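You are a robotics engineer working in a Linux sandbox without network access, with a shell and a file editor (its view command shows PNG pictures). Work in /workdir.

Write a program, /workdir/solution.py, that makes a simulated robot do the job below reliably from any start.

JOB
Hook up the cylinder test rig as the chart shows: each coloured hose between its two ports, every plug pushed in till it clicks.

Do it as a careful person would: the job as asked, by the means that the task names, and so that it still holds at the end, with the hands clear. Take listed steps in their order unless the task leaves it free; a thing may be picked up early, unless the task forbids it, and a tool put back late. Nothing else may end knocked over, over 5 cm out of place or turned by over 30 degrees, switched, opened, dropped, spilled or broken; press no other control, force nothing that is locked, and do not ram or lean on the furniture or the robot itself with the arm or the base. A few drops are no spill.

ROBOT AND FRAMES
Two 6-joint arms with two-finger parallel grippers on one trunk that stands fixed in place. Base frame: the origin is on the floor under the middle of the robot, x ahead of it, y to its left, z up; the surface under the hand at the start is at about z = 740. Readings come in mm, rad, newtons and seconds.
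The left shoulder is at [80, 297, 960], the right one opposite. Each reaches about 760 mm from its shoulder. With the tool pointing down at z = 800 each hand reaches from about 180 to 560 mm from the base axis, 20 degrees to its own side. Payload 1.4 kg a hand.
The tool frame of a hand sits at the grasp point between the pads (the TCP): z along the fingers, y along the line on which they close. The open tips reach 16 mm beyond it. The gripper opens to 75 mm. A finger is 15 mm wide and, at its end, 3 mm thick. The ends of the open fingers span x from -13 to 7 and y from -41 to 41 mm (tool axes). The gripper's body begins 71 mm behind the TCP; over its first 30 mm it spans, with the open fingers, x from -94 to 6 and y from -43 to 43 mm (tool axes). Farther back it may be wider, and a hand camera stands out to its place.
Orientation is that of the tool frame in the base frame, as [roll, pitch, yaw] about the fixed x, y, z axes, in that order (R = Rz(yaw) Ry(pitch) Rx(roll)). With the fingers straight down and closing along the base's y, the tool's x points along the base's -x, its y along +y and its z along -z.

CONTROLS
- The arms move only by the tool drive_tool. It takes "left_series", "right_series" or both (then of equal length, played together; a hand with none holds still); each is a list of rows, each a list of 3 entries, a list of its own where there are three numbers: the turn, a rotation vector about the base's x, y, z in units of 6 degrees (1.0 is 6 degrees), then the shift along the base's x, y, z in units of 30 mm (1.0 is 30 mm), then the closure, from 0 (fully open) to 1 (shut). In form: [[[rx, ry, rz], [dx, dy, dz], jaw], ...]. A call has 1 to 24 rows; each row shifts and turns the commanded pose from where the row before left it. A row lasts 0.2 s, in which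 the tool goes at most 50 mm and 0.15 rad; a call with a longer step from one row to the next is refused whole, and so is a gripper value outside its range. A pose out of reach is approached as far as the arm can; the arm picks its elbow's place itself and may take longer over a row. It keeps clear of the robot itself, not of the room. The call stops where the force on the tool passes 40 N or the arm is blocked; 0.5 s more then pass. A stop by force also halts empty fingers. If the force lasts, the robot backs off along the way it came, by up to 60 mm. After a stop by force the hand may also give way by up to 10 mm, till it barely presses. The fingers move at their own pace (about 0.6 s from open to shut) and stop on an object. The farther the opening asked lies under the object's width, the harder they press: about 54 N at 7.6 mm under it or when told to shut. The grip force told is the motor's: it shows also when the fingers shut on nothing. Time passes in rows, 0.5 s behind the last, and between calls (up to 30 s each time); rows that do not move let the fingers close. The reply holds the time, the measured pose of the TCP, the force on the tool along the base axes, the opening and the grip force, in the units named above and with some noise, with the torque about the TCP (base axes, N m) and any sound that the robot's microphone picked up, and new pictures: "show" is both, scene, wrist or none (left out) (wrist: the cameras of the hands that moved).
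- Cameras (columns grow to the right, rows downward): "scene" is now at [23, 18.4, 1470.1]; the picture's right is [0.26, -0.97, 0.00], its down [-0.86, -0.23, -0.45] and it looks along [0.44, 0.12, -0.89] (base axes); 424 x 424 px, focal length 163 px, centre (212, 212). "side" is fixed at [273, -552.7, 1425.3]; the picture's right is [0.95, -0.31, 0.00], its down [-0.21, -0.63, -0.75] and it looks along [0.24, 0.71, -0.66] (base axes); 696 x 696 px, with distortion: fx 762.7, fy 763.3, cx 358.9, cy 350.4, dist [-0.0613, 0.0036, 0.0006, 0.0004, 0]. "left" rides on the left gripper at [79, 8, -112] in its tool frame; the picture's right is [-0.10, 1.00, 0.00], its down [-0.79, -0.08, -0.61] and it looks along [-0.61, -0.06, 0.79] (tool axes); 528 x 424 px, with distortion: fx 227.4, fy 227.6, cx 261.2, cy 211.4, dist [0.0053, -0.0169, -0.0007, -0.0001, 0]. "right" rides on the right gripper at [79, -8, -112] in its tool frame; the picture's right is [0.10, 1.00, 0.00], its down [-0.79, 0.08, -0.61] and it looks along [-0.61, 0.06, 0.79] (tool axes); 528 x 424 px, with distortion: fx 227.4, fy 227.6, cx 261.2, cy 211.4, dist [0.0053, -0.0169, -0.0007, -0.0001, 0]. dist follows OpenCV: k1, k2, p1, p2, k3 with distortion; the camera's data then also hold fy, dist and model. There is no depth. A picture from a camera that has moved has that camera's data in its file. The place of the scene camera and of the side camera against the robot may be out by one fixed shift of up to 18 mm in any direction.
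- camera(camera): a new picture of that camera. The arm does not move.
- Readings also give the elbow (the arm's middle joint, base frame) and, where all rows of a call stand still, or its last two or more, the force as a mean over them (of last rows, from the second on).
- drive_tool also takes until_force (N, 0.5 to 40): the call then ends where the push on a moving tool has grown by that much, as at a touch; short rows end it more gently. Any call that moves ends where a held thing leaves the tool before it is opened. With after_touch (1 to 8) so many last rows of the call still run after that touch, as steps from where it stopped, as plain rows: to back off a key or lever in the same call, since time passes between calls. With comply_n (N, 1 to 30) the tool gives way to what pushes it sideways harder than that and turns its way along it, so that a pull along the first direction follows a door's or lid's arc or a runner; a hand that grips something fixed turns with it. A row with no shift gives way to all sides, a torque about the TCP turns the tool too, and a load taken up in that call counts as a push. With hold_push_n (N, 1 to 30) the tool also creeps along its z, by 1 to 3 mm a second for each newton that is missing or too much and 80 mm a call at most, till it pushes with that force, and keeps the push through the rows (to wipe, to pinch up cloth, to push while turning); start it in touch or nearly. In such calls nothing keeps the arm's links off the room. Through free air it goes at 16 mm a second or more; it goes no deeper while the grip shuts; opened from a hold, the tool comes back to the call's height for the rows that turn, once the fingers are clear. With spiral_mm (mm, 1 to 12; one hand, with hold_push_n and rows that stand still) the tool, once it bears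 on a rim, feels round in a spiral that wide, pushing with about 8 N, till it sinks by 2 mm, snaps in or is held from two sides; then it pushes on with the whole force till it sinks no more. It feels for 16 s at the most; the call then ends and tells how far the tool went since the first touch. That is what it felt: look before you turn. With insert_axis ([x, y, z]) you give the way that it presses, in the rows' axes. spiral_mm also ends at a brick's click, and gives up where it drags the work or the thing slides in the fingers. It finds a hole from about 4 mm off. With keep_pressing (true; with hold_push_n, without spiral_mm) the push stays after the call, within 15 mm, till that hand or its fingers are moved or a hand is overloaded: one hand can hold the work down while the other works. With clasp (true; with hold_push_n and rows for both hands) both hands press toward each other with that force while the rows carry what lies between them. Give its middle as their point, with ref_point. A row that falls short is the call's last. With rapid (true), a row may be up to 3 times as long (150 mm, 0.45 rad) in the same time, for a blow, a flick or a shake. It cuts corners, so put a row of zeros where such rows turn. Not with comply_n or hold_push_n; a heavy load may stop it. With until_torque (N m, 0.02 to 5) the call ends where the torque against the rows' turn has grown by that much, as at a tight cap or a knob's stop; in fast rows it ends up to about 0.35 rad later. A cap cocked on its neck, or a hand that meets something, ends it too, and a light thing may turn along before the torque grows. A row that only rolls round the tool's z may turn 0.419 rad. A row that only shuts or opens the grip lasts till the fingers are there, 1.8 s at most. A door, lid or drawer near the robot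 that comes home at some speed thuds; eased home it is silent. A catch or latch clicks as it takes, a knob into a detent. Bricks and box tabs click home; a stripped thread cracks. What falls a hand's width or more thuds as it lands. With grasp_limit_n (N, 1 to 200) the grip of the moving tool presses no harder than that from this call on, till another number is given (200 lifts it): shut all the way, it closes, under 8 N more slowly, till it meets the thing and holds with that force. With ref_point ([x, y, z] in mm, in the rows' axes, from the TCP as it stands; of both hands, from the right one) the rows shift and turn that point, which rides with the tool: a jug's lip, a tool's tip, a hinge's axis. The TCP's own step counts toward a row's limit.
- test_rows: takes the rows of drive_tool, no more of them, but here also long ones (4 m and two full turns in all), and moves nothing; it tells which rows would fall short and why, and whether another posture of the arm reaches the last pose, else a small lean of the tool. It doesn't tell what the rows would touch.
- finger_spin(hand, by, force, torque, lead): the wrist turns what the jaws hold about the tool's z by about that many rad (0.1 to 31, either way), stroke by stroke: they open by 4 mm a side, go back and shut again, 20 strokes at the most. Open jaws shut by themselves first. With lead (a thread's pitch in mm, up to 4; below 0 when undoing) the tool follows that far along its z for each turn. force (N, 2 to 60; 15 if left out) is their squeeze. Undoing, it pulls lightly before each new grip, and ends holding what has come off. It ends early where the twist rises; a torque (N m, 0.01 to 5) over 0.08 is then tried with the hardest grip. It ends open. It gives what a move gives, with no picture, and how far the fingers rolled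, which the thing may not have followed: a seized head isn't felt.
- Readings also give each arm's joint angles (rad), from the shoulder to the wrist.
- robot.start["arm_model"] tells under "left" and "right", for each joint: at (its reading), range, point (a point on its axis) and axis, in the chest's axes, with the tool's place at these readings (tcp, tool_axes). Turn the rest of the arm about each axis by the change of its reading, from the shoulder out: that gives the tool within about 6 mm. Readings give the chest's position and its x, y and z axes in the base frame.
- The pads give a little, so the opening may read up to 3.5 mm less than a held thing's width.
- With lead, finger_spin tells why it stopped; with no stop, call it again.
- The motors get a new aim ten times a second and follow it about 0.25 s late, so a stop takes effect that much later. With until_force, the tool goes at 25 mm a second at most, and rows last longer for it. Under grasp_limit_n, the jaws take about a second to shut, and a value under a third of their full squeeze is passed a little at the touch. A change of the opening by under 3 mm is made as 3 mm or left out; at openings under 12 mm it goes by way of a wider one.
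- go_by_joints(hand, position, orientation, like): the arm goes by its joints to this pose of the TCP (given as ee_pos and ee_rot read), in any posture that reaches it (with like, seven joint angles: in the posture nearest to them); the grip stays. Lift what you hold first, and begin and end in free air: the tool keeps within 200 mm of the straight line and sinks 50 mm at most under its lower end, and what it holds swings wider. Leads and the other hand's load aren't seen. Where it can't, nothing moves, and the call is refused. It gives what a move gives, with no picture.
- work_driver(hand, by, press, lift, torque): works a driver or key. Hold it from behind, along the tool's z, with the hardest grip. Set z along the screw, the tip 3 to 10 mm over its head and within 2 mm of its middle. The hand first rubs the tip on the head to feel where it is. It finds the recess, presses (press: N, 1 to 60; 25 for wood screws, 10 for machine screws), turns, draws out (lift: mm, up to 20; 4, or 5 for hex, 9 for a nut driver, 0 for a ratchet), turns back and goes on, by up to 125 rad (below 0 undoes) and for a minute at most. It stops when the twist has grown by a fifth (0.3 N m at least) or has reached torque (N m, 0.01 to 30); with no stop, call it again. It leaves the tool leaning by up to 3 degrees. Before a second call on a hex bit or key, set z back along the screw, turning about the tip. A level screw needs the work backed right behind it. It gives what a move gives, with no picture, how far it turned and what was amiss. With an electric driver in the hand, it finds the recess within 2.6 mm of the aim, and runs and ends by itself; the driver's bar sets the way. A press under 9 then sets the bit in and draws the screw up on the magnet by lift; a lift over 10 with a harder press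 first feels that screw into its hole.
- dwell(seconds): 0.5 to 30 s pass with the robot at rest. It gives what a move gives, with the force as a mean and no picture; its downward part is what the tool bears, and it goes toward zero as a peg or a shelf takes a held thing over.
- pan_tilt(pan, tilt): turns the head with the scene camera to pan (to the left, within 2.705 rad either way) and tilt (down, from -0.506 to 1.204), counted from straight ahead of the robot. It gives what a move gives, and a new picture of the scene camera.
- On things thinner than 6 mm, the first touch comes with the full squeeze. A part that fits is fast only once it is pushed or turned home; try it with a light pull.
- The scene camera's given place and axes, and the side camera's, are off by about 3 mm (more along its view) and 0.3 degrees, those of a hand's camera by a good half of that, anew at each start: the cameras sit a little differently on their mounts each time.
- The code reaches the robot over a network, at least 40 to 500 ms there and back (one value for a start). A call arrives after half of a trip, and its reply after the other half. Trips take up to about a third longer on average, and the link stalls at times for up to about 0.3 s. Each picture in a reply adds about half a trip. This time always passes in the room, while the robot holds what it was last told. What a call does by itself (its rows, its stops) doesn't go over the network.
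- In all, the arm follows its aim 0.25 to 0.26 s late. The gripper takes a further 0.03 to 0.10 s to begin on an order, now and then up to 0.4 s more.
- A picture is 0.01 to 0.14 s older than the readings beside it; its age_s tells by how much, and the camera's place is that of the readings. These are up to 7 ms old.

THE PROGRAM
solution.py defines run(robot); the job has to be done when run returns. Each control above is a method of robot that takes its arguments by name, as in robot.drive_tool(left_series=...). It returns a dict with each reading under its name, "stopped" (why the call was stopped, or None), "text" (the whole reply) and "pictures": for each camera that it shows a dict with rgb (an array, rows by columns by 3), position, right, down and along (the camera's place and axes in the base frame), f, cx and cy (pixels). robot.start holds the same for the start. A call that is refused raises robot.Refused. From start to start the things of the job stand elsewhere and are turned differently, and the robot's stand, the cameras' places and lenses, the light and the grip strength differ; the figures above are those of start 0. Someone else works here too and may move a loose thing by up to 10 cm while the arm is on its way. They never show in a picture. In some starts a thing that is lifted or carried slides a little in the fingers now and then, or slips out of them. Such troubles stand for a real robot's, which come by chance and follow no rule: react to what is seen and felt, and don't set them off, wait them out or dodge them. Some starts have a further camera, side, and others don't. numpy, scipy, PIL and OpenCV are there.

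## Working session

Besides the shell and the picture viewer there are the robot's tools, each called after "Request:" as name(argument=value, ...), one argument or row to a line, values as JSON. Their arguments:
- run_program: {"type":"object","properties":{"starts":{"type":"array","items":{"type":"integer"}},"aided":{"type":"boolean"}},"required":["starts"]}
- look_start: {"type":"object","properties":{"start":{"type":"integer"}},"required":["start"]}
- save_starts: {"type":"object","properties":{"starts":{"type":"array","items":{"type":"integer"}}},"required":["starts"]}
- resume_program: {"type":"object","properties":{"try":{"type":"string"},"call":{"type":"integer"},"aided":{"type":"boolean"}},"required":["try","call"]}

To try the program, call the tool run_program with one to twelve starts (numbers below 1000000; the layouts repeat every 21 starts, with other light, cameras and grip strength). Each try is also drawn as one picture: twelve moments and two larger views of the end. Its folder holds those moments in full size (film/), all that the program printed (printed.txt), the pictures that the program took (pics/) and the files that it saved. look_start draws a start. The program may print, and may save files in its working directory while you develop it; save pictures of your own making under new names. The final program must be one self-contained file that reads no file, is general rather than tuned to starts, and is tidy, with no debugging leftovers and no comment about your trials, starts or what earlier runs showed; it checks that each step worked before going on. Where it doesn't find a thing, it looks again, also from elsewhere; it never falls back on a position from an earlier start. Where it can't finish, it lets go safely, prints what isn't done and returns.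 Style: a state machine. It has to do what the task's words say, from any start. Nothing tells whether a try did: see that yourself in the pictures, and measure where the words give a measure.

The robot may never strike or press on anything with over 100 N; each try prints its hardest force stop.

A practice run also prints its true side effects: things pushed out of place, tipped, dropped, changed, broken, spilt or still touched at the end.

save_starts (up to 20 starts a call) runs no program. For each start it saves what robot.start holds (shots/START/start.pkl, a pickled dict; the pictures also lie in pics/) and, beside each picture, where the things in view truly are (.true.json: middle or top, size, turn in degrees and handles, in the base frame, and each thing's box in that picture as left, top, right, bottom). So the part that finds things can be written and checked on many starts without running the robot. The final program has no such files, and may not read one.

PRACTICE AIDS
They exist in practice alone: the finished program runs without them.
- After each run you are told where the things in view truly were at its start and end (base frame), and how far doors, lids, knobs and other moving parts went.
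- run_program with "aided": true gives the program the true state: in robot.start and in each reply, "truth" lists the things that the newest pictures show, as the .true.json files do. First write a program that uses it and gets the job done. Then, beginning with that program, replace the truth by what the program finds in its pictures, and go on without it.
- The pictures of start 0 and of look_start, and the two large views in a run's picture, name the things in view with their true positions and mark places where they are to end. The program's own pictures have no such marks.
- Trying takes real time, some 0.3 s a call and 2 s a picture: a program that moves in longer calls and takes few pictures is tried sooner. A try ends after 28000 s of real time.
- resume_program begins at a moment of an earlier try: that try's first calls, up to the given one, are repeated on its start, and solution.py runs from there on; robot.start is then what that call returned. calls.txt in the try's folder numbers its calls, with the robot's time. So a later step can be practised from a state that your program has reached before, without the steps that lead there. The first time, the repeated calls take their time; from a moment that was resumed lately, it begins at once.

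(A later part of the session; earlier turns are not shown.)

```bash
cd /workdir/src; ls -la . ../w ../dev ../runs; wc -l p*.py; cat build.py; cat p1_geometry.py
```

```text
.:
total 156
drwxr-xr-x 2 agent agent  4096 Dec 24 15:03 .
drwxr-xr-x 9 agent agent  4096 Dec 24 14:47 ..
-rwxr-xr-x 1 agent agent   562 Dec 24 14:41 build.py
-rw-r--r-- 1 agent agent  1049 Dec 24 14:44 e1.py
-rw-r--r-- 1 agent agent 61773 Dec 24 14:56 lib.py
-rw-r--r-- 1 agent agent  7357 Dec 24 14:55 p1_geometry.py
-rw-r--r-- 1 agent agent 12188 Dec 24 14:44 p2_rig.py
-rw-r--r-- 1 agent agent 12362 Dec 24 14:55 p3_hoses.py
-rw-r--r-- 1 agent agent 12701 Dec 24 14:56 p4_arm.py
-rw-r--r-- 1 agent agent  5619 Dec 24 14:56 p5_plan.py
-rw-r--r-- 1 agent agent 11086 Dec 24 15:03 p6_job.py
-rw-r--r-- 1 agent agent  1653 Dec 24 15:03 p7_dev.py

../dev:
total 23648
drwxr-xr-x 2 agent agent    4096 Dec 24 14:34 .
drwxr-xr-x 9 agent agent    4096 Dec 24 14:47 ..
-rw-r--r-- 1 agent agent    5603 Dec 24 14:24 arm.py
-rw-r--r-- 1 agent agent    4243 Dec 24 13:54 ba.py
-rw-r--r-- 1 agent agent    1751 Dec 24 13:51 base.py
-rw-r--r-- 1 agent agent    1613 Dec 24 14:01 c1.py
-rw-r--r-- 1 agent agent    1433 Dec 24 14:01 c2.py
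-rw-r--r-- 1 agent agent    1693 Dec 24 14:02 c3.py
-rw-r--r-- 1 agent agent    1988 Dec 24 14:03 c4.py
-rw-r--r-- 1 agent agent    1707 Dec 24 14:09 c5.py
-rw-r--r-- 1 agent agent 4155040 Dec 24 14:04 cal.pkl
-rw-r--r-- 1 agent agent     964 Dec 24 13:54 cam.py
-rw-r--r-- 1 agent agent    1177 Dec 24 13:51 e1.py
-rw-r--r-- 1 agent agent    1341 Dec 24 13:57 e2.py
-rw-r--r-- 1 agent agent    1116 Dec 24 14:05 e3.py
-rw-r--r-- 1 agent agent     829 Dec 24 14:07 e4.py
-rw-r--r-- 1 agent agent    1151 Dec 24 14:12 e5.py
-rw-r--r-- 1 agent agent    2379 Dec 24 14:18 e6.py
-rw-r--r-- 1 agent agent     859 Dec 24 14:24 e7.py
-rw-r--r-- 1 agent agent     919 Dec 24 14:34 e8.py
-rw-r--r-- 1 agent agent    1131 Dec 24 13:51 hand.py
-rw-r--r-- 1 agent agent     728 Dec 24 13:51 k1.py
-rw-r--r-- 1 agent agent   22839 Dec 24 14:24 lib0.py
-rwxr-xr-x 1 agent agent     850 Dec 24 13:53 m.py
-rw-r--r-- 1 agent agent    3261 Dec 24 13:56 mask_left.png
-rw-r--r-- 1 agent agent    3247 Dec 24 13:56 mask_right.png
-rw-r--r-- 1 agent agent  287231 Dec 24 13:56 med_left.png
-rw-r--r-- 1 agent agent  284099 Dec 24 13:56 med_right.png
-rw-r--r-- 1 agent agent     846 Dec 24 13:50 mont.py
-rw-r--r-- 1 agent agent    5236 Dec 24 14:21 plug.py
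-rw-r--r-- 1 agent agent    9285 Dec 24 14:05 rig.py
-rw-r--r-- 1 agent agent 3912425 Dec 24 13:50 side0.png
-rw-r--r-- 1 agent agent 3911722 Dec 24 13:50 side1.png
-rw-r--r-- 1 agent agent 3864038 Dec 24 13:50 side2.png
-rw-r--r-- 1 agent agent 3892936 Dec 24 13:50 side3.png
-rw-r--r-- 1 agent agent     360 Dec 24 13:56 t1.py
-rw-r--r-- 1 agent agent     729 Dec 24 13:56 t2.py
-rw-r--r-- 1 agent agent    1413 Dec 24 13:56 t3.py
-rw-r--r-- 1 agent agent     940 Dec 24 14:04 t4.py
-rw-r--r-- 1 agent agent    1926 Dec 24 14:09 t5.py
-rw-r--r-- 1 agent agent    1674 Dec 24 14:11 t6.py
-rw-r--r-- 1 agent agent     510 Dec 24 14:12 t7.py
-rw-r--r-- 1 agent agent     631 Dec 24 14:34 t8.py
-rw-r--r-- 1 agent agent    1552 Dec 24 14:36 t9.py
-rw-r--r-- 1 agent agent     440 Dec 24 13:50 tr.py
-rw-r--r-- 1 agent agent 1885052 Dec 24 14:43 v.png
-rw-r--r-- 1 agent agent 1795075 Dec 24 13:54 v2.png
-rw-r--r-- 1 agent agent    1039 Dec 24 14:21 x0.py

../runs:
total 116
drwxr-xr-x 29 agent agent 4096 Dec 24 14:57 .
drwxr-xr-x  9 agent agent 4096 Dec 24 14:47 ..
drwxr-xr-x  4 agent agent 4096 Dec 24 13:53 003_start0
drwxr-xr-x  4 agent agent 4096 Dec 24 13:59 004_start13
drwxr-xr-x  4 agent agent 4096 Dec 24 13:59 004_start2
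drwxr-xr-x  4 agent agent 4096 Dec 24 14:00 004_start9
drwxr-xr-x  4 agent agent 4096 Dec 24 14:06 005_start0
drwxr-xr-x  4 agent agent 4096 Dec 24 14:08 006_start0
drwxr-xr-x  4 agent agent 4096 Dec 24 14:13 007_start0
drwxr-xr-x  4 agent agent 4096 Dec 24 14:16 008_start0
drwxr-xr-x  4 agent agent 4096 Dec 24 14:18 009_start0
drwxr-xr-x  4 agent agent 4096 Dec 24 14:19 010_start0
drwxr-xr-x  4 agent agent 4096 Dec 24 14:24 011_start0
drwxr-xr-x  4 agent agent 4096 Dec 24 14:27 012_start2
drwxr-xr-x  4 agent agent 4096 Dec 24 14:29 013_start2
drwxr-xr-x  4 agent agent 4096 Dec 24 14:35 014_start2
drwxr-xr-x  4 agent agent 4096 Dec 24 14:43 015_start0
drwxr-xr-x  4 agent agent 4096 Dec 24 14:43 015_start2
drwxr-xr-x  4 agent agent 4096 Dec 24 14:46 016_start10
drwxr-xr-x  4 agent agent 4096 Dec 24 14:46 016_start16
drwxr-xr-x  4 agent agent 4096 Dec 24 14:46 016_start17
drwxr-xr-x  4 agent agent 4096 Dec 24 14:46 016_start2
drwxr-xr-x  4 agent agent 4096 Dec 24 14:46 016_start3
drwxr-xr-x  4 agent agent 4096 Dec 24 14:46 016_start4
drwxr-xr-x  4 agent agent 4096 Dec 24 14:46 016_start5
drwxr-xr-x  4 agent agent 4096 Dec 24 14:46 016_start7
drwxr-xr-x  4 agent agent 4096 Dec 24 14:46 016_start8
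drwxr-xr-x  4 agent agent 4096 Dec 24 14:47 016_start9
drwxr-xr-x  4 agent agent 4096 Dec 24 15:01 017_start7

../w:
total 4568
drwxr-xr-x 2 agent agent    4096 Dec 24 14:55 .
drwxr-xr-x 9 agent agent    4096 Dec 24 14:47 ..
-rw-r--r-- 1 agent agent     707 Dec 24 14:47 c1.py
-rw-r--r-- 1 agent agent    2280 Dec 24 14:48 c2.py
-rw-r--r-- 1 agent agent  212236 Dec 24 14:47 cal.pkl
-rw-r--r-- 1 agent agent    1234 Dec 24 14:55 k1.py
-rw-r--r-- 1 agent agent    1151 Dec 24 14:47 off.py
-rw-r--r-- 1 agent agent    1333 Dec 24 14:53 s1.py
-rw-r--r-- 1 agent agent 4432735 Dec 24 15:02 v.png
  187 p1_geometry.py
  219 p2_rig.py
  229 p3_hoses.py
  232 p4_arm.py
  108 p5_plan.py
  251 p6_job.py
   37 p7_dev.py
 1263 total
#!/usr/bin/env python3
"""build.py [extra files]: dev build into ../solution.py and lib.py; build.py final: stripped build"""
import sys,glob,re,os
os.chdir(os.path.dirname(os.path.abspath(__file__)))
src=''.join(open(f).read() for f in sorted(glob.glob('p[0-9]_*.py')))
open('lib.py','w').write(src)
if sys.argv[1:]==['final']:
    src=''.join(l for l in src.splitlines(True) if not l.rstrip().endswith('# dev'))
    src=re.sub(r'\n{4,}','\n\n\n',src).rstrip()+'\n'
else: src+=''.join(open(f).read() for f in sys.argv[1:])
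open('../solution.py','w').write(src)
"""Hooks up the cylinder test rig: four hoses, eight plugs, each pushed in till it snaps.

All planning is done in the bench frame, in mm: X points into the rig from the faces of its
blocks, Y to the left from port A, Z up from the table. A hand's pose is (x, y, z, yaw, pitch,
roll): its heading, how far the fingers point ahead, and how far it leans to its right.
"""
import pickle  # dev
from dataclasses import dataclass
from itertools import product

import cv2
import numpy as np
from scipy.sparse import coo_matrix
from scipy.sparse.csgraph import dijkstra
from scipy.spatial import cKDTree
from scipy.spatial.transform import Rotation

DEG = np.pi / 180
UP = np.array([0.0, 0.0, 1.0])
LOG = []  # dev


def say(*a):  # dev
    with open('out.txt', 'a') as f, np.printoptions(precision=1, suppress=True, linewidth=200):  # dev
        print(*a, file=f)  # dev
def deg(p): return np.r_[p[:3], np.array(p[3:]) / DEG]  # dev


class Failed(Exception):
    """A step did not work out."""


# ---------------------------------------------------------------- geometry

def turn(vector):
    """The matrix of a rotation vector."""
    return Rotation.from_rotvec(vector).as_matrix()


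def turn_of(matrix):
    """The rotation vector of a matrix."""
    return Rotation.from_matrix(matrix).as_rotvec()


def skew(v):
    return np.array([[0, -v[2], v[1]], [v[2], 0, -v[0]], [-v[1], v[0], 0]])


def norm(v):
    return np.linalg.norm(v, axis=-1)


def wrap(angle):
    return (angle + np.pi) % (2 * np.pi) - np.pi


def heading(yaw):
    return np.stack([np.cos(yaw), np.sin(yaw), 0 * yaw], -1)


def yaw_of(v):
    return np.arctan2(v[..., 1], v[..., 0])


def ramp(x, low, high):
    return np.clip((x - low) / (high - low), 0, 1)


def pose(x, y, z, yaw=0, pitch=30, roll=0):
    """A hand's pose from angles in degrees."""
    return np.array([x, y, z, yaw * DEG, pitch * DEG, roll * DEG])


def raised(hand_pose, by):
    """The pose moved up along the lean of the hand."""
    return hand_pose + np.r_[by * turn(hand_pose[5] * heading(hand_pose[3]))[:, 2], 0, 0, 0]


def tool_axes(poses):
    """The tool frames of hand poses."""
    angles = np.asarray(poses)[..., [3, 5, 4]] * [1, 1, -1]
    return Rotation.from_euler('ZXY', angles).as_matrix() * [-1, 1, -1]


def pose_of(position, axes):
    yaw, roll, dip = Rotation.from_matrix(axes * [-1, 1, -1]).as_euler('ZXY')
    return np.r_[position, yaw, -dip, roll]


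def resample(line, step):
    """Points at equal distances along a polyline."""
    run = np.r_[0, np.cumsum(norm(np.diff(line, axis=0)))]
    at = np.linspace(0, run[-1], max(2, int(run[-1] / step) + 1))
    return np.stack([np.interp(at, run, column) for column in line.T], 1)


def sample(image, pixels):
    """The image's values between its pixels."""
    flat = pixels.reshape(-1, 2).astype(np.float32)
    count = len(flat)
    flat = np.vstack([flat, np.zeros((512 - count % 512, 2), np.float32)]).reshape(-1, 512, 2)
    values = cv2.remap(image, flat[..., 0], flat[..., 1], cv2.INTER_LINEAR, borderMode=cv2.BORDER_REPLICATE)
    return values.reshape(-1, *image.shape[2:])[:count].reshape(pixels.shape[:-1] + image.shape[2:])


def peak_offset(values, index):
    """Where between its neighbours the peak of each row lies, in steps."""
    rows = np.arange(len(index))
    before, peak, after = (values[rows, index + k] for k in (-1, 0, 1))
    return np.clip(0.5 * (before - after) / np.minimum(before - 2 * peak + after, -1e-6), -1, 1)


class Lens:
    """A camera's projection with its distortion."""

    def __init__(self, picture):
        self.focal = np.array([picture['f'], picture.get('fy', picture['f'])], float)
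        self.centre = np.array([picture['cx'], picture['cy']], float)
        self.dist = np.array(picture.get('dist', [0] * 5), float)

    def _warp(self, x, y):
        k1, k2, p1, p2, k3 = self.dist
        r2 = np.minimum(x * x + y * y, 3.0)
        gain = 1 + r2 * (k1 + r2 * (k2 + r2 * k3))
        return np.stack([x * gain + 2 * p1 * x * y + p2 * (r2 + 2 * x * x),
                         y * gain + p1 * (r2 + 2 * y * y) + 2 * p2 * x * y], -1)

    def pixels(self, points):
        depth = np.maximum(points[..., 2], 1e-3)
        return self._warp(points[..., 0] / depth, points[..., 1] / depth) * self.focal + self.centre

    def rays(self, pixels):
        warped = (np.asarray(pixels, float) - self.centre) / self.focal
        flat = warped.copy()
        for _ in range(12):
            flat = flat + warped - self._warp(flat[..., 0], flat[..., 1])
        return np.concatenate([flat, np.ones_like(flat[..., :1])], -1)


class Chain:
    """The kinematics of one arm in the base frame, for one posture or many at once."""
    JOINTS = [0, 1, 3, 4, 5, 6]

    def __init__(self, model, chest):
        self.home = np.array(model['at'])[self.JOINTS]
        self.limits = np.array(model['range'])[self.JOINTS]
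        self.points = np.array(model['point'])[self.JOINTS] + chest
        self.axes = np.array(model['axis'])[self.JOINTS]
        self.axes /= norm(self.axes)[:, None]
        self.tcp = np.array(model['tcp']) + chest
        self.tool = Rotation.from_matrix(np.array(model['tool_axes']).T).as_matrix()
        self.length = norm(np.diff(self.points[1:4], axis=0)).sum()

    def forward(self, q):
        """The TCP, the tool's axes, the Jacobian and the points of the joints."""
        frame, shift = np.eye(3), np.zeros(q.shape[:-1] + (3,))
        points, axes = [], []
        for i, (point, axis) in enumerate(zip(self.points, self.axes)):
            points.append(frame @ point + shift)
            axes.append(frame @ axis + 0 * shift)
            angle, k = (q[..., i] - self.home[i])[..., None, None], skew(axis)
            frame = frame @ (np.eye(3) + np.sin(angle) * k + (1 - np.cos(angle)) * (k @ k))
            shift = points[-1] - frame @ point
        tcp, points, axes = frame @ self.tcp + shift, np.stack(points, -2), np.stack(axes, -2)
        jacobian = np.concatenate([np.cross(axes, tcp[..., None, :] - points), axes], -1).swapaxes(-1, -2)
        return tcp, frame @ self.tool, jacobian, points

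    def inverse(self, tcp, tool):
        """The posture with the elbow up for these tool poses, and by how much it misses them."""
        swing = yaw_of(tcp - 150 * tool[..., 2] - 44 * tool[..., 0] - self.points[0])
        yaw = yaw_of(np.cross(tool[..., 1], UP))
        swing_home, yaw_home = yaw_of(self.points[3] - self.points[0]), yaw_of(np.cross(self.tool[:, 1], UP))
        q = np.zeros(tcp.shape[:-1] + (6,)) + [0, 0.7, 1.6, 0.6, 1.57, 0]
        q[..., 0] = self.home[0] + (swing - swing_home) * np.sign(self.axes[0, 2])
        q[..., 5] = self.home[5] + (wrap(yaw - swing) - yaw_home + swing_home) * np.sign(self.axes[5, 2])
        scale = np.array([1, 1, 1, 200, 200, 200])
        for _ in range(20):
            at, axes, jacobian, _ = self.forward(q)
            miss = np.concatenate([tcp - at, turn_of(tool @ axes.swapaxes(-1, -2))], -1) * scale
            if np.abs(miss).max() < 0.02:
                break
            jacobian = jacobian * scale[:, None]
            across = jacobian.swapaxes(-1, -2)
            step = np.linalg.solve(across @ jacobian + 25 * np.eye(6), across @ miss[..., None])[..., 0]
            q = q + step / np.maximum(1, 2 * np.abs(step).max(-1, keepdims=True))
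        return q, norm(miss)
```

```bash
cd /workdir/src; cat p2_rig.py p3_hoses.py
```

```text
# ---------------------------------------------------------------- the rig, and a camera's place before it

PORT_Y = {'AIR': 263.0, 'IN': 183.0, 'OUT': 128.0, 'P': 48.0, 'A': 0.0, 'B': -48.0, '1': -128.0, '2': -228.0}
PORT_X, PORT_Z = -11.2, 40.0
PORTS = {name: np.array([PORT_X, y, PORT_Z]) for name, y in PORT_Y.items()}
PORT_ROW = np.array(list(PORTS.values()))
BLOCKS = np.array([[[-6.5, -282, 0], [83, 299.5, 6]],       # plate
                   [[0, 244, 6], [44, 282.5, 72]],          # supply
                   [[0, 108.5, 6], [50, 202.5, 72]],        # regulator
                   [[0, -69.5, 6], [40.5, 69.5, 72]],       # valve
                   [[0, -142, 6], [56, -114, 72]],          # the cylinder's two ends
                   [[0, -242, 6], [56, -214, 72]]])
ROUND_PARTS = np.array([[[4, -215, 12], [52, -141, 68]],    # barrel
                        [[5, 112, 73], [45, 195, 120]],     # gauge and knob
                        [[3, 12, 73], [38, 66, 96]]])       # solenoid


class View:
    """A hand camera's picture, with the camera's place and axes in the bench frame."""

    def __init__(self, rgb, lens, place, axes, free):
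        self.rgb, self.lens, self.place, self.axes = rgb.astype(np.float32), lens, place, axes
        self.soft = cv2.GaussianBlur(np.sqrt(self.rgb + 4) / 4, (0, 0), 0.6)
        self.free = free    # 1 where the hand itself hides nothing
        self.colours = colour_maps(self.rgb)

    def pixels(self, points):
        return self.lens.pixels((points - self.place) @ self.axes)

    def rays(self, pixels):
        return self.lens.rays(pixels) @ self.axes.T

    def shows(self, points):
        """1 for points that are in the picture and not behind the hand."""
        local = (points - self.place) @ self.axes
        ahead = (local[..., 2] > 30) & (np.abs(local[..., :2]).max(-1) < 1.35 * local[..., 2])
        return ahead * sample(self.free, self.lens.pixels(local))


def rig_edges(eye):
    """Points on the edges of the rig's blocks that are seen from this place, and their directions."""
    points, directions = [], []
    for box in BLOCKS:
        for a in range(3):
            i, j = (a + 1) % 3, (a + 2) % 3
            for end_i, end_j in ((0, 0), (0, 1), (1, 0), (1, 1)):
                low, high = sorted([(eye[i] - box[end_i, i]) * (2 * end_i - 1),
                                    (eye[j] - box[end_j, j]) * (2 * end_j - 1)])
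                if high < 8 or -4 < low < 25:
                    continue
                along = np.arange(box[0, a] + 3, box[1, a] - 2.9, 10 if box[1, a] - box[0, a] > 300 else 5)
                edge = np.zeros((len(along), 3))
                edge[:, a], edge[:, i], edge[:, j] = along, box[end_i, i], box[end_j, j]
                points.append(edge)
                directions.append(np.tile(np.eye(3)[a], (len(along), 1)))
    points, directions = np.vstack(points), np.vstack(directions)
    sight = np.where(np.abs(eye - points) < 1e-6, 1e-6, eye - points)
    seen = np.ones(len(points), bool)
    for box in np.vstack([BLOCKS, ROUND_PARTS]):
        t0, t1 = (box[0] + 0.5 - points) / sight, (box[1] - 0.5 - points) / sight
        seen &= np.maximum(np.minimum(t0, t1).max(1), 0) >= np.maximum(t0, t1).min(1)
    return points[seen], directions[seen]


def edge_normals(view, points, directions):
    pixels = view.pixels(points)
    along = view.pixels(points + directions) - pixels
    return pixels, along[:, ::-1] * [1, -1] / (norm(along)[:, None] + 1e-9), norm(along)


def find_rig_edges(view, reach):
    """Edge points of the rig, the pixels at which they are found, and the edges' normals there."""
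    points, directions = rig_edges(view.place)
    pixels, normals, lengths = edge_normals(view, points, directions)
    steps = np.arange(-reach - 1, reach + 1.01, 0.5)
    across = pixels[:, None] + steps[:, None] * normals[:, None]
    profile = sum(sample(view.soft, across + k * normals[:, None, ::-1] * [1, -1]) for k in (-1.5, 0, 1.5)) / 3
    contrast, steps = norm(profile[:, 4:] - profile[:, :-4]), steps[2:-2]
    best = (contrast * np.exp(-0.5 * (steps / reach) ** 2)).argmax(1)
    inner = np.clip(best, 1, len(steps) - 2)
    found = pixels + (steps[inner] + 0.5 * peak_offset(contrast, inner))[:, None] * normals
    good = ((best == inner) & (contrast[np.arange(len(best)), inner] > 0.12) & (lengths > 0.15)
            & (view.shows(points) > 0.99) & (sample(view.free, found) > 0.99))
    return points[good], found[good], normals[good]


def circle(count):
    angles = np.arange(count) * 2 * np.pi / count
    return np.c_[np.cos(angles), np.sin(angles)]


def find_port(view, port, reach):
    """The pixel of the middle of a port's hole, if it shows within reach (mm) of where it is expected."""
    if not view.shows(port):
        return None
    cell, rim = 0.5, 16
    grid = np.arange(-int(reach / cell) - rim, int(reach / cell) + rim + 1) * cell
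    pixels = view.pixels(port + np.stack(np.broadcast_arrays(0, grid[None, :], grid[:, None]), -1))
    patch = sample(view.rgb, pixels) + 12
    brass = cv2.GaussianBlur(2 * np.log(patch[..., 0]) - np.log(patch[..., 2]), (0, 0), 1.0)
    ring = [np.roll(brass, shift, (0, 1)) for shift in np.round(circle(12) * 5.3 / cell).astype(int)]
    score = (np.sort(ring, 0)[:4].mean(0) - cv2.GaussianBlur(brass, (0, 0), 2.0))[rim:-rim, rim:-rim]
    if score.max() < 0.3:
        return None
    middle = np.array(np.unravel_index(score.argmax(), score.shape))[::-1] + float(rim)
    spokes, radii = circle(24), np.arange(1.5, 5.6, 0.25) / cell
    shine, model = 1.5 * patch[..., 0] - 0.5 * patch[..., 2], np.c_[spokes, np.ones(24)]
    for _ in range(3):
        profile, dark = sample(shine, middle + radii[:, None] * spokes[:, None]), sample(shine, middle + 1.5 * spokes).mean()
        rise = profile[:, -5:].max(1) - dark
        edge = radii[-1] - np.clip((profile - dark) / np.maximum(rise, 1)[:, None], 0, 1).sum(1) * (radii[1] - radii[0])
        weights = (rise > 10) * 1.0
        for _ in range(3):
            fit = np.linalg.lstsq(model * weights[:, None], edge * weights, rcond=None)[0]
            weights = (rise > 10) / (1 + ((model @ fit - edge) * cell / 0.3) ** 2)
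        middle += np.clip(fit[:2], -3, 3)
    hidden = sample(sample(view.free, pixels), middle + spokes * 3.5 / cell).min() < 0.5
    if hidden or not 2.4 < fit[2] * cell < 4.4 or weights.sum() < 14:
        return None
    return sample(pixels.astype(np.float32), middle).astype(float)


def track_rig(view, certainty, stages):
    """Moves the view's camera till the rig's edges and ports fit the picture.

    certainty is the inverse covariance of where the camera is thought to be; each stage tells how far to
    search for edges (pixels) and ports (mm). Gives what the picture alone tells of the camera's pose, the
    number of edge points that fit, and the number of ports that do.
    """
    place, axes = view.place, view.axes
    for edge_reach, port_reach in stages:
        points, pixels, normals = find_rig_edges(view, edge_reach)
        edges = len(points)
        for port in PORT_ROW:
            hole = find_port(view, port, port_reach)
            if hole is not None:
                points, pixels = np.vstack([points, port, port]), np.vstack([pixels, hole, hole])
                normals = np.vstack([normals, np.eye(2)])
        is_edge = np.arange(len(points)) < edges
        noise, outlier = np.where(is_edge, 1.0, 0.15), np.where(is_edge, 0.6 * edge_reach, 2.5 * port_reach)
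        for _ in range(6):
            at = view.pixels(points)
            miss = ((at - pixels) * normals).sum(1) / noise
            slope = np.stack([((view.pixels(points + 0.1 * e) - at) * normals).sum(1) / 0.1 for e in np.eye(3)], 1)
            slope = np.c_[-slope, np.cross(slope, points - view.place)] / noise[:, None]
            weights = 1 / (1 + (miss / outlier) ** 2) ** 2
            told = slope.T @ (slope * weights[:, None])
            moved = np.r_[view.place - place, turn_of(view.axes @ axes.T)]
            step = -np.linalg.solve(told + certainty, slope.T @ (weights * miss) + certainty @ moved)
            view.place, view.axes = view.place + step[:3], turn(step[3:]) @ view.axes
    return told, weights[:edges].sum(), int((weights[edges:].reshape(-1, 2).min(1) > 0.3).sum())


def port_spots(rgb):
    """The pixels that look most like dark holes in brass rings."""
    warmth = np.log((rgb[..., 0] + 12) / (rgb[..., 2] + 12))
    brass = np.log(rgb[..., 0] + 12) + warmth
    score = np.zeros(brass.shape, np.float32)
    for radius in (1.6, 2.1, 2.8, 3.6, 4.6, 6.0):
        bright, warm = (cv2.GaussianBlur(m, (0, 0), 0.3 * radius) for m in (brass, warmth))
        around = []
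        for dx, dy in circle(8) * [1.5 * radius, 1.35 * radius]:
            shift = np.float32([[1, 0, dx], [0, 1, dy]])
            around.append(np.minimum(
                cv2.warpAffine(bright, shift, brass.shape[::-1], borderMode=cv2.BORDER_REPLICATE) - bright,
                2 * cv2.warpAffine(warm, shift, brass.shape[::-1]) - 0.4))
        score = np.maximum(score, np.min(around, 0))
    rows, columns = np.nonzero((score > 0.22) & (score == cv2.dilate(score, np.ones((7, 7)))))
    return np.c_[columns, rows][np.argsort(-score[rows, columns])[:16]]


def rig_guesses(view):
    """Places and axes of the camera at which the port-like spots of its picture would be the rig's ports."""
    place, axes = view.place, view.axes
    spots = port_spots(view.rgb)
    rays = view.rays(spots)
    rays = rays[rays[:, 2] < -0.05]
    level = place + rays * (PORT_Z - place[2]) / rays[:, 2:]
    paint = cv2.blur(view.rgb, (3, 3)) + 10
    valve = np.array([[0, y, z] for y in (-60, -24, 24, 60) for z in (20, 45, 62)])
    supply = np.array([[0, y, z] for y in (249, 277) for z in (18, 66)])
    guesses = []
    for left, span in ((a, a - b) for a in level for b in level if a[1] - b[1] > 0.9 * norm(a - b)):
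        for first, second in ((a, b) for a in range(8) for b in range(a + 1, 8)):
            scale, yaw = norm(PORT_ROW[first] - PORT_ROW[second]) / norm(span), np.arctan2(span[0], span[1])
            if not 0.65 < scale < 1.5:
                continue
            swing = turn(yaw * UP)
            view.place, view.axes = PORT_ROW[first] + swing @ (place - left) * scale, swing @ axes
            matches = np.exp(-(norm(view.pixels(PORT_ROW)[:, None] - spots).min(1) / 6) ** 2).sum()
            blue, red = sample(paint, view.pixels(valve)), sample(paint, view.pixels(supply))
            looks = 3 * (blue[:, 2] > 1.4 * blue[:, 0]).mean() + 1.5 * (red[:, 0] > 1.8 * red[:, 1]).mean()
            guesses.append((matches + looks - (yaw / 0.3) ** 2, view.place, view.axes))
    return [guess[1:] for guess in sorted(guesses, key=lambda guess: -guess[0])]


def locate_rig(view):
    """Places a view of which only the height and the tilt are roughly known; tells whether the rig was found."""
    height, loose = view.place[2], np.diag([30.0 ** -2] * 3 + [0.1 ** -2] * 3)
    for view.place, view.axes in rig_guesses(view)[:6]:
        track_rig(view, loose, ((12, 12), (8, 8), (5, 4)))

        # The ports lie in one line, so the tilt about that line has to come from the blocks' edges.
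        arm, axes, edges, tilts = view.place - PORTS['A'], view.axes, rig_edges(view.place), []
        if len(edges[0]) == 0:
            continue
        for tilt in np.arange(-14, 14.1, 0.4) * DEG:
            view.place, view.axes = PORTS['A'] + turn([0, tilt, 0]) @ arm, turn([0, tilt, 0]) @ axes
            pixels, normals, _ = edge_normals(view, *edges)
            contrast = norm(sample(view.soft, pixels + 1.2 * normals) - sample(view.soft, pixels - 1.2 * normals))
            shown = view.shows(edges[0]) > 0.99
            likely = np.exp(-0.5 * ((view.place[2] - height) / 35) ** 2)
            tilts.append((likely * np.minimum(contrast, 0.7)[shown].sum() / (shown.sum() + 20), view.place, view.axes))
        _, view.place, view.axes = max(tilts, key=lambda tilt: tilt[0])
        _, edges, ports = track_rig(view, loose, ((3, 3), (2, 2)))
        if ports >= 4 and edges > 150 and abs(view.place[2] - height) < 30:
            return True
    return False


# ---------------------------------------------------------------- hoses and plugs in the pictures

HOSE_RADIUS, SLEEVE_RADIUS, SLEEVE_HALF, TIP = 3.0, 7.5, 11.0, 25.0    # TIP: from the middle of the sleeve
SEATED_X = PORT_X - SLEEVE_HALF
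TAPE_Y = (320.0, -308.0)    # the yellow lines that bound the work place
CELL = 2.0
TABLE = np.stack(np.meshgrid(np.arange(-370, 5, CELL), np.arange(-430, 430, CELL), [4.0], indexing='ij'), -1)[:, :, 0]


def colour_maps(rgb):
    """For each hose colour, how much each pixel looks like it; the wood of the table sets the white balance."""
    level = np.log(cv2.GaussianBlur(rgb, (0, 0), 0.6) + 4)
    rg, gb = level[..., 0] - level[..., 1], level[..., 1] - level[..., 2]
    wood = (rg > 0.03) & (rg < 0.4) & (gb > 0.2) & (gb < 0.6) & (rgb[..., 0] > 80)
    if wood.sum() > 5000:
        rg = rg + np.float32(np.clip(0.23 - np.median(rg[wood]), -0.1, 0.2))
        gb = gb + np.float32(np.clip(0.40 - np.median(gb[wood]), -0.15, 0.15))
    lit = ramp(rgb.max(2), 12, 24)
    return {'red': lit * ramp(rg, 0.5, 0.8) * ramp(gb, 0.9, 0.7),
            'yellow': lit * ramp(rg, -0.1, 0.0) * ramp(gb, 0.58, 0.85) * ramp(rg - 0.12 * gb, 0.27, 0.19),
            'green': lit * ramp(rg, 0.05, -0.3) * ramp(gb, 0.22, 0.35),
            'blue': lit * ramp(gb, 0.1, -0.2) * ramp(gb - 0.7 * rg, -0.07, -0.15)}


def top_view(views):
    """The colour maps of the table as from above, each place taken mostly from the view that shows it best."""
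    maps, total = dict.fromkeys(views[0].colours, 0), 1e-9
    for view in views:
        weight, pixels = view.shows(TABLE) * (300 / norm(TABLE - view.place)) ** 12, view.pixels(TABLE)
        maps = {colour: maps[colour] + weight * sample(view.colours[colour], pixels) for colour in maps}
        total = total + weight
    maps = {colour: maps[colour] / total for colour in maps}
    maps['yellow'] *= np.abs(TABLE[..., 1:2] - TAPE_Y).min(-1) > 13
    return maps


def trace(colour_map):
    """The longest line of colour in a top view, bridging short gaps, or None."""
    colour = cv2.GaussianBlur(colour_map, (0, 0), 1.0)
    cost = (1 + 0.3 * ramp(colour, 1.0, 0.4) + 6 * ramp(colour, 0.3, 0.1)).ravel()
    cells, places = np.arange(colour.size).reshape(colour.shape), TABLE.reshape(-1, 3)
    inner = cells[2:-2, 2:-2].ravel()
    steps = [a * cells.shape[1] + b for a, b in ((0, 1), (1, 0), (1, 1), (1, -1), (1, 2), (2, 1), (1, -2), (2, -1))]
    starts, ends = np.tile(inner, len(steps)), np.concatenate([inner + step for step in steps])
    graph = coo_matrix((norm(places[starts] - places[ends]) * (cost[starts] + cost[ends]) / 2, (starts, ends)),
                       (colour.size, colour.size)).tocsr()
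    end = ((colour > 0.3) * cv2.GaussianBlur(np.minimum(colour, 0.5), (0, 0), 20)).argmax()
    for _ in range(2):
        way, previous = dijkstra(graph, directed=False, indices=end, return_predecessors=True)
        end = (5 * norm(places - places[end]) - way).argmax()
    path = [end]
    while previous[path[-1]] >= 0:
        path.append(previous[path[-1]])
    return resample(places[path], 3.0) if len(path) > 15 else None


def spot_on(line, index, reach=4):
    """The point of a line with its direction there: x, y, z, yaw, tilt."""
    near = line[max(index - reach, 0):index + reach + 1]
    return np.r_[near.mean(0)[:2], HOSE_RADIUS, yaw_of(near[-1] - near[0]), 0]


def plug_at_end(line):
    """The middle of the sleeve at the last end of a line, and the way its plug points."""
    yaw = yaw_of(line[-11:].mean(0) - line[-20:-12].mean(0))
    return np.r_[line[-11:].mean(0)[:2] - 2 * heading(yaw)[:2], SLEEVE_RADIUS, yaw, 0]


def find_hose(view, colour, spot):
    """The place of the hose beside this spot, or None."""
    shifts, turns = (a.ravel() for a in np.meshgrid(np.arange(-20, 20.1, 0.5), np.arange(-32, 33, 4) * DEG))
    middles, yaws = spot[:3] + shifts[:, None] * heading(spot[3] + np.pi / 2), spot[3] + turns
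    points = (middles[:, None, None] + np.arange(-15, 16, 3)[:, None, None] * heading(yaws)[:, None, None]
              + np.arange(-4, 4.1)[:, None] * heading(yaws + np.pi / 2)[:, None, None])
    scores = sample(view.colours[colour], view.pixels(points)).mean(1) @ [0.4, 0.7, 0.9, 1, 1, 1, 0.9, 0.7, 0.4] / 7
    best = (scores - (shifts / 60) ** 2).argmax()
    return np.r_[middles[best], yaws[best], 0] if scores[best] > 0.35 else None


def plug_axes(plug):
    return Rotation.from_euler('ZY', [plug[3], -plug[4]]).as_matrix()


def plug_scores(view, colour, middles, yaws):
    """How well level plugs at these places, pointing these ways, explain the picture."""
    ahead, sight = heading(yaws), middles - view.place
    aside, facing = np.cross(ahead, sight), np.abs((ahead * sight).sum(1))
    cap, aside = SLEEVE_RADIUS * facing / norm(aside), aside / norm(aside)[:, None]

    def share(along, across, past_cap, prior=0.0):
        along = np.array(along) + past_cap * np.sign(along) * cap[:, None]
        pixels = view.pixels(middles[:, None] + along[..., None] * ahead[:, None]
                             + np.array(across)[:, None] * aside[:, None])
        free = sample(view.free, pixels)
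        return ((sample(view.colours[colour], pixels) * free).sum(1) + prior) / (free.sum(1) + 0.5 + prior)

    return (0.8 * share([-8, -8, -8, 0, 0, 0, 8, 8, 8], [-5, 0, 5] * 3, 0) + 0.2 * share([-8, 8], [0, 0], 0.7)
            - 0.7 * share([-9, 0, 9] * 2, [-10.5] * 3 + [10.5] * 3, 0)
            - 0.5 * share([15, 15, 15, 21, 27], [-5, 0, 5, 0, 0], 1, 0.3)
            - 0.5 * share([-15, -15, -22, -22], [-7, 7, -7.5, 7.5], 0.7)
            + 0.4 * share([-26, -31, -36, -42], [0] * 4, 0, 0.3))


def find_plug(view, colour, plug, within):
    """The plug that lies on the table near this one, or None."""
    for reach, swing, count in ((within, 40 * DEG, int(within / 1.5) + 1), (3, 10 * DEG, 5)):
        shifts = np.linspace(-reach, reach, count)
        tried = plug[:4] + np.stack(np.meshgrid(shifts, shifts, 0, np.linspace(-swing, swing, 9)), -1).reshape(-1, 4)
        scores = plug_scores(view, colour, tried[:, :3], tried[:, 3])
        plug = np.r_[tried[scores.argmax()], 0]
    plug, quality = fit_plug(view, colour, plug, np.diag(np.array([8, 8, 1.0, 0.2, 0.03]) ** -2))
    say('   plug', colour, deg(plug), 'score %.2f quality %.2f' % (scores.max(), quality))  # dev
    return plug if scores.max() > 0.6 and quality > 0.3 else None


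def sleeve_outline(view, plug, count=64):
    """Points on the outline of a sleeve in the plug's own frame, their pixels and the outward normals there."""
    rims = np.vstack([np.c_[np.full(36, end), SLEEVE_RADIUS * circle(36)] for end in (-SLEEVE_HALF, SLEEVE_HALF)])
    pixels = view.pixels(plug[:3] + rims @ plug_axes(plug).T)
    hull = cv2.convexHull(pixels.astype(np.float32), returnPoints=False).ravel()
    ring = np.c_[rims, pixels][np.r_[hull, hull[0]]]
    run = np.r_[0, np.cumsum(norm(np.diff(ring[:, 3:], axis=0)))]
    before, at, after = (np.stack([np.interp(((np.arange(count) + 0.5) * run[-1] / count + shift) % run[-1], run, column)
                                   for column in ring.T], 1) for shift in (-0.5, 0, 0.5))
    normals = (after - before)[:, [4, 3]] * [1, -1]
    normals *= np.sign(((at[:, 3:] - at[:, 3:].mean(0)) * normals).sum()) / norm(normals)[:, None]
    return at[:, :3], at[:, 3:], normals


def find_sleeve_edges(view, colour, plug, reach):
    """Outline points of a sleeve, the pixels at which its colour ends, and the normals there."""
    points, pixels, normals = sleeve_outline(view, plug)
    steps = np.arange(-reach - 2, reach + 2.01, 0.5)
    across = pixels[:, None] + steps[:, None] * normals[:, None]
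    profile, coloured = sample(view.soft, across), sample(view.colours[colour], across)
    contrast, fall, steps = norm(profile[:, 6:-2] - profile[:, 2:-6]), coloured[:, :-8] - coloured[:, 8:], steps[4:-4]
    best, rows = (contrast * np.clip(fall, 0, 0.6) * np.exp(-0.5 * (steps / reach) ** 2)).argmax(1), np.arange(len(points))
    for _ in range(2):
        best = np.clip(best, 1, len(steps) - 2)
        best = best + np.argmax([contrast[rows, best + k] for k in (-1, 0, 1)], 0) - 1
    best = np.clip(best, 1, len(steps) - 2)
    found = pixels + (steps[best] + 0.5 * peak_offset(contrast, best))[:, None] * normals
    good = (fall[rows, best] > 0.35) & (contrast[rows, best] > 0.1)
    return points[good], found[good], normals[good]


def fit_plug(view, colour, guess, certainty, reaches=(4, 3, 2, 2)):
    """Moves a plug till its sleeve fits the picture; also gives the share of its outline that does."""
    plug = guess.copy()
    for reach in reaches:
        points, pixels, normals = find_sleeve_edges(view, colour, plug, reach)

        def misses(tried):
            return ((view.pixels(tried[:3] + points @ plug_axes(tried).T) - pixels) * normals).sum(1)

        for _ in range(3):
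            miss = misses(plug)
            slope = np.stack([(misses(plug + step) - miss) / 0.01 for step in 0.01 * np.eye(5)], 1)
            weights = 1 / (1 + (miss / (0.4 * reach)) ** 2) ** 2
            plug = plug - np.linalg.solve(slope.T @ (slope * weights[:, None]) + certainty,
                                          slope.T @ (weights * miss) + certainty @ (plug - guess))
    return plug, weights.sum() / 64


@dataclass
class Hose:
    """One hose of the chart, and what is known of it."""
    colour: str
    ports: tuple            # in the order in which they are plugged
    side: int               # of the arm that plugs it: 1 left, -1 right
    length: float           # between the middles of its sleeves
    slant: float            # from straight out of its first port: friction still holds its free end there
    line: np.ndarray = None     # from its first plug to its second
    plugs: list = None
    seated: int = 0
    shifts: int = 0
    failures: int = 0

    def root(self):
        return np.array([SEATED_X, PORT_Y[self.ports[0]], PORT_Z])

    def locate(self, colour_map, views):
        """Finds the hose and its plugs in a top view and the pictures that it was made from."""
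        self.line, self.plugs = trace(colour_map), None
        if self.line is None:
            return
        ends = self.line[[0, -1]]
        if np.diff(norm(ends - self.root()) if self.seated else -self.side * ends[:, 1]) < 0:
            self.line = self.line[::-1]
        self.plugs = []
        for line in (self.line[::-1], self.line):
            rough = plug_at_end(line)
            view = max(views, key=lambda v: v.shows(rough[:3]) / norm(rough[:3] - v.place))
            fitted = None if self.seated > len(self.plugs) else find_plug(view, self.colour, rough, 12)
            self.plugs.append(rough if fitted is None else fitted)

    def whole(self):
        """Whether all of it that should lie on the table was seen."""
        seen = 0 if self.line is None else 3.0 * len(self.line)
        return self.length * (0.7 if self.seated else 1) < seen < self.length + 90

    def balls(self):
        """Points along the hose with its radius there."""
        if self.seated == 2:
            return self.loop()
        if self.line is None:
            return np.zeros((0, 4))
        balls = [np.c_[self.line[9:-9, :2], np.full((len(self.line[9:-9]), 2), HOSE_RADIUS)]]
        for plug in self.plugs:
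            along = np.arange(-18, 23, 2.5)
            radii = np.where(np.abs(along) < 7, SLEEVE_RADIUS, np.where(np.abs(along) < 10, 6, HOSE_RADIUS))
            balls.append(np.c_[plug[:3] + along[:, None] * heading(plug[3]), radii])
        return np.vstack(balls)

    def loop(self):
        """The loop that it makes between its ports, thickened for not being known well."""
        first, second = (PORT_Y[port] for port in self.ports)
        t = np.linspace(0, np.pi, 120)
        depth = 0.5 * np.sqrt(self.length ** 2 - 1.5 * (first - second) ** 2) - 10
        y = (first + second) / 2 + np.cos(t) * ((first - second) / 2 + self.side * 30 * np.sin(t) ** 2)
        return np.c_[SEATED_X - depth * np.sin(t), y, PORT_Z - 30 * np.sin(t) ** 2, 8 + 10 * np.sin(t)]


def chart():
    """The hoses as the chart shows them."""
    return [Hose('green', ('1', 'B'), -1, 308, 47 * DEG), Hose('blue', ('2', 'A'), -1, 438, 60 * DEG),
            Hose('yellow', ('OUT', 'P'), 1, 308, 47 * DEG), Hose('red', ('AIR', 'IN'), 1, 308, 47 * DEG)]
```

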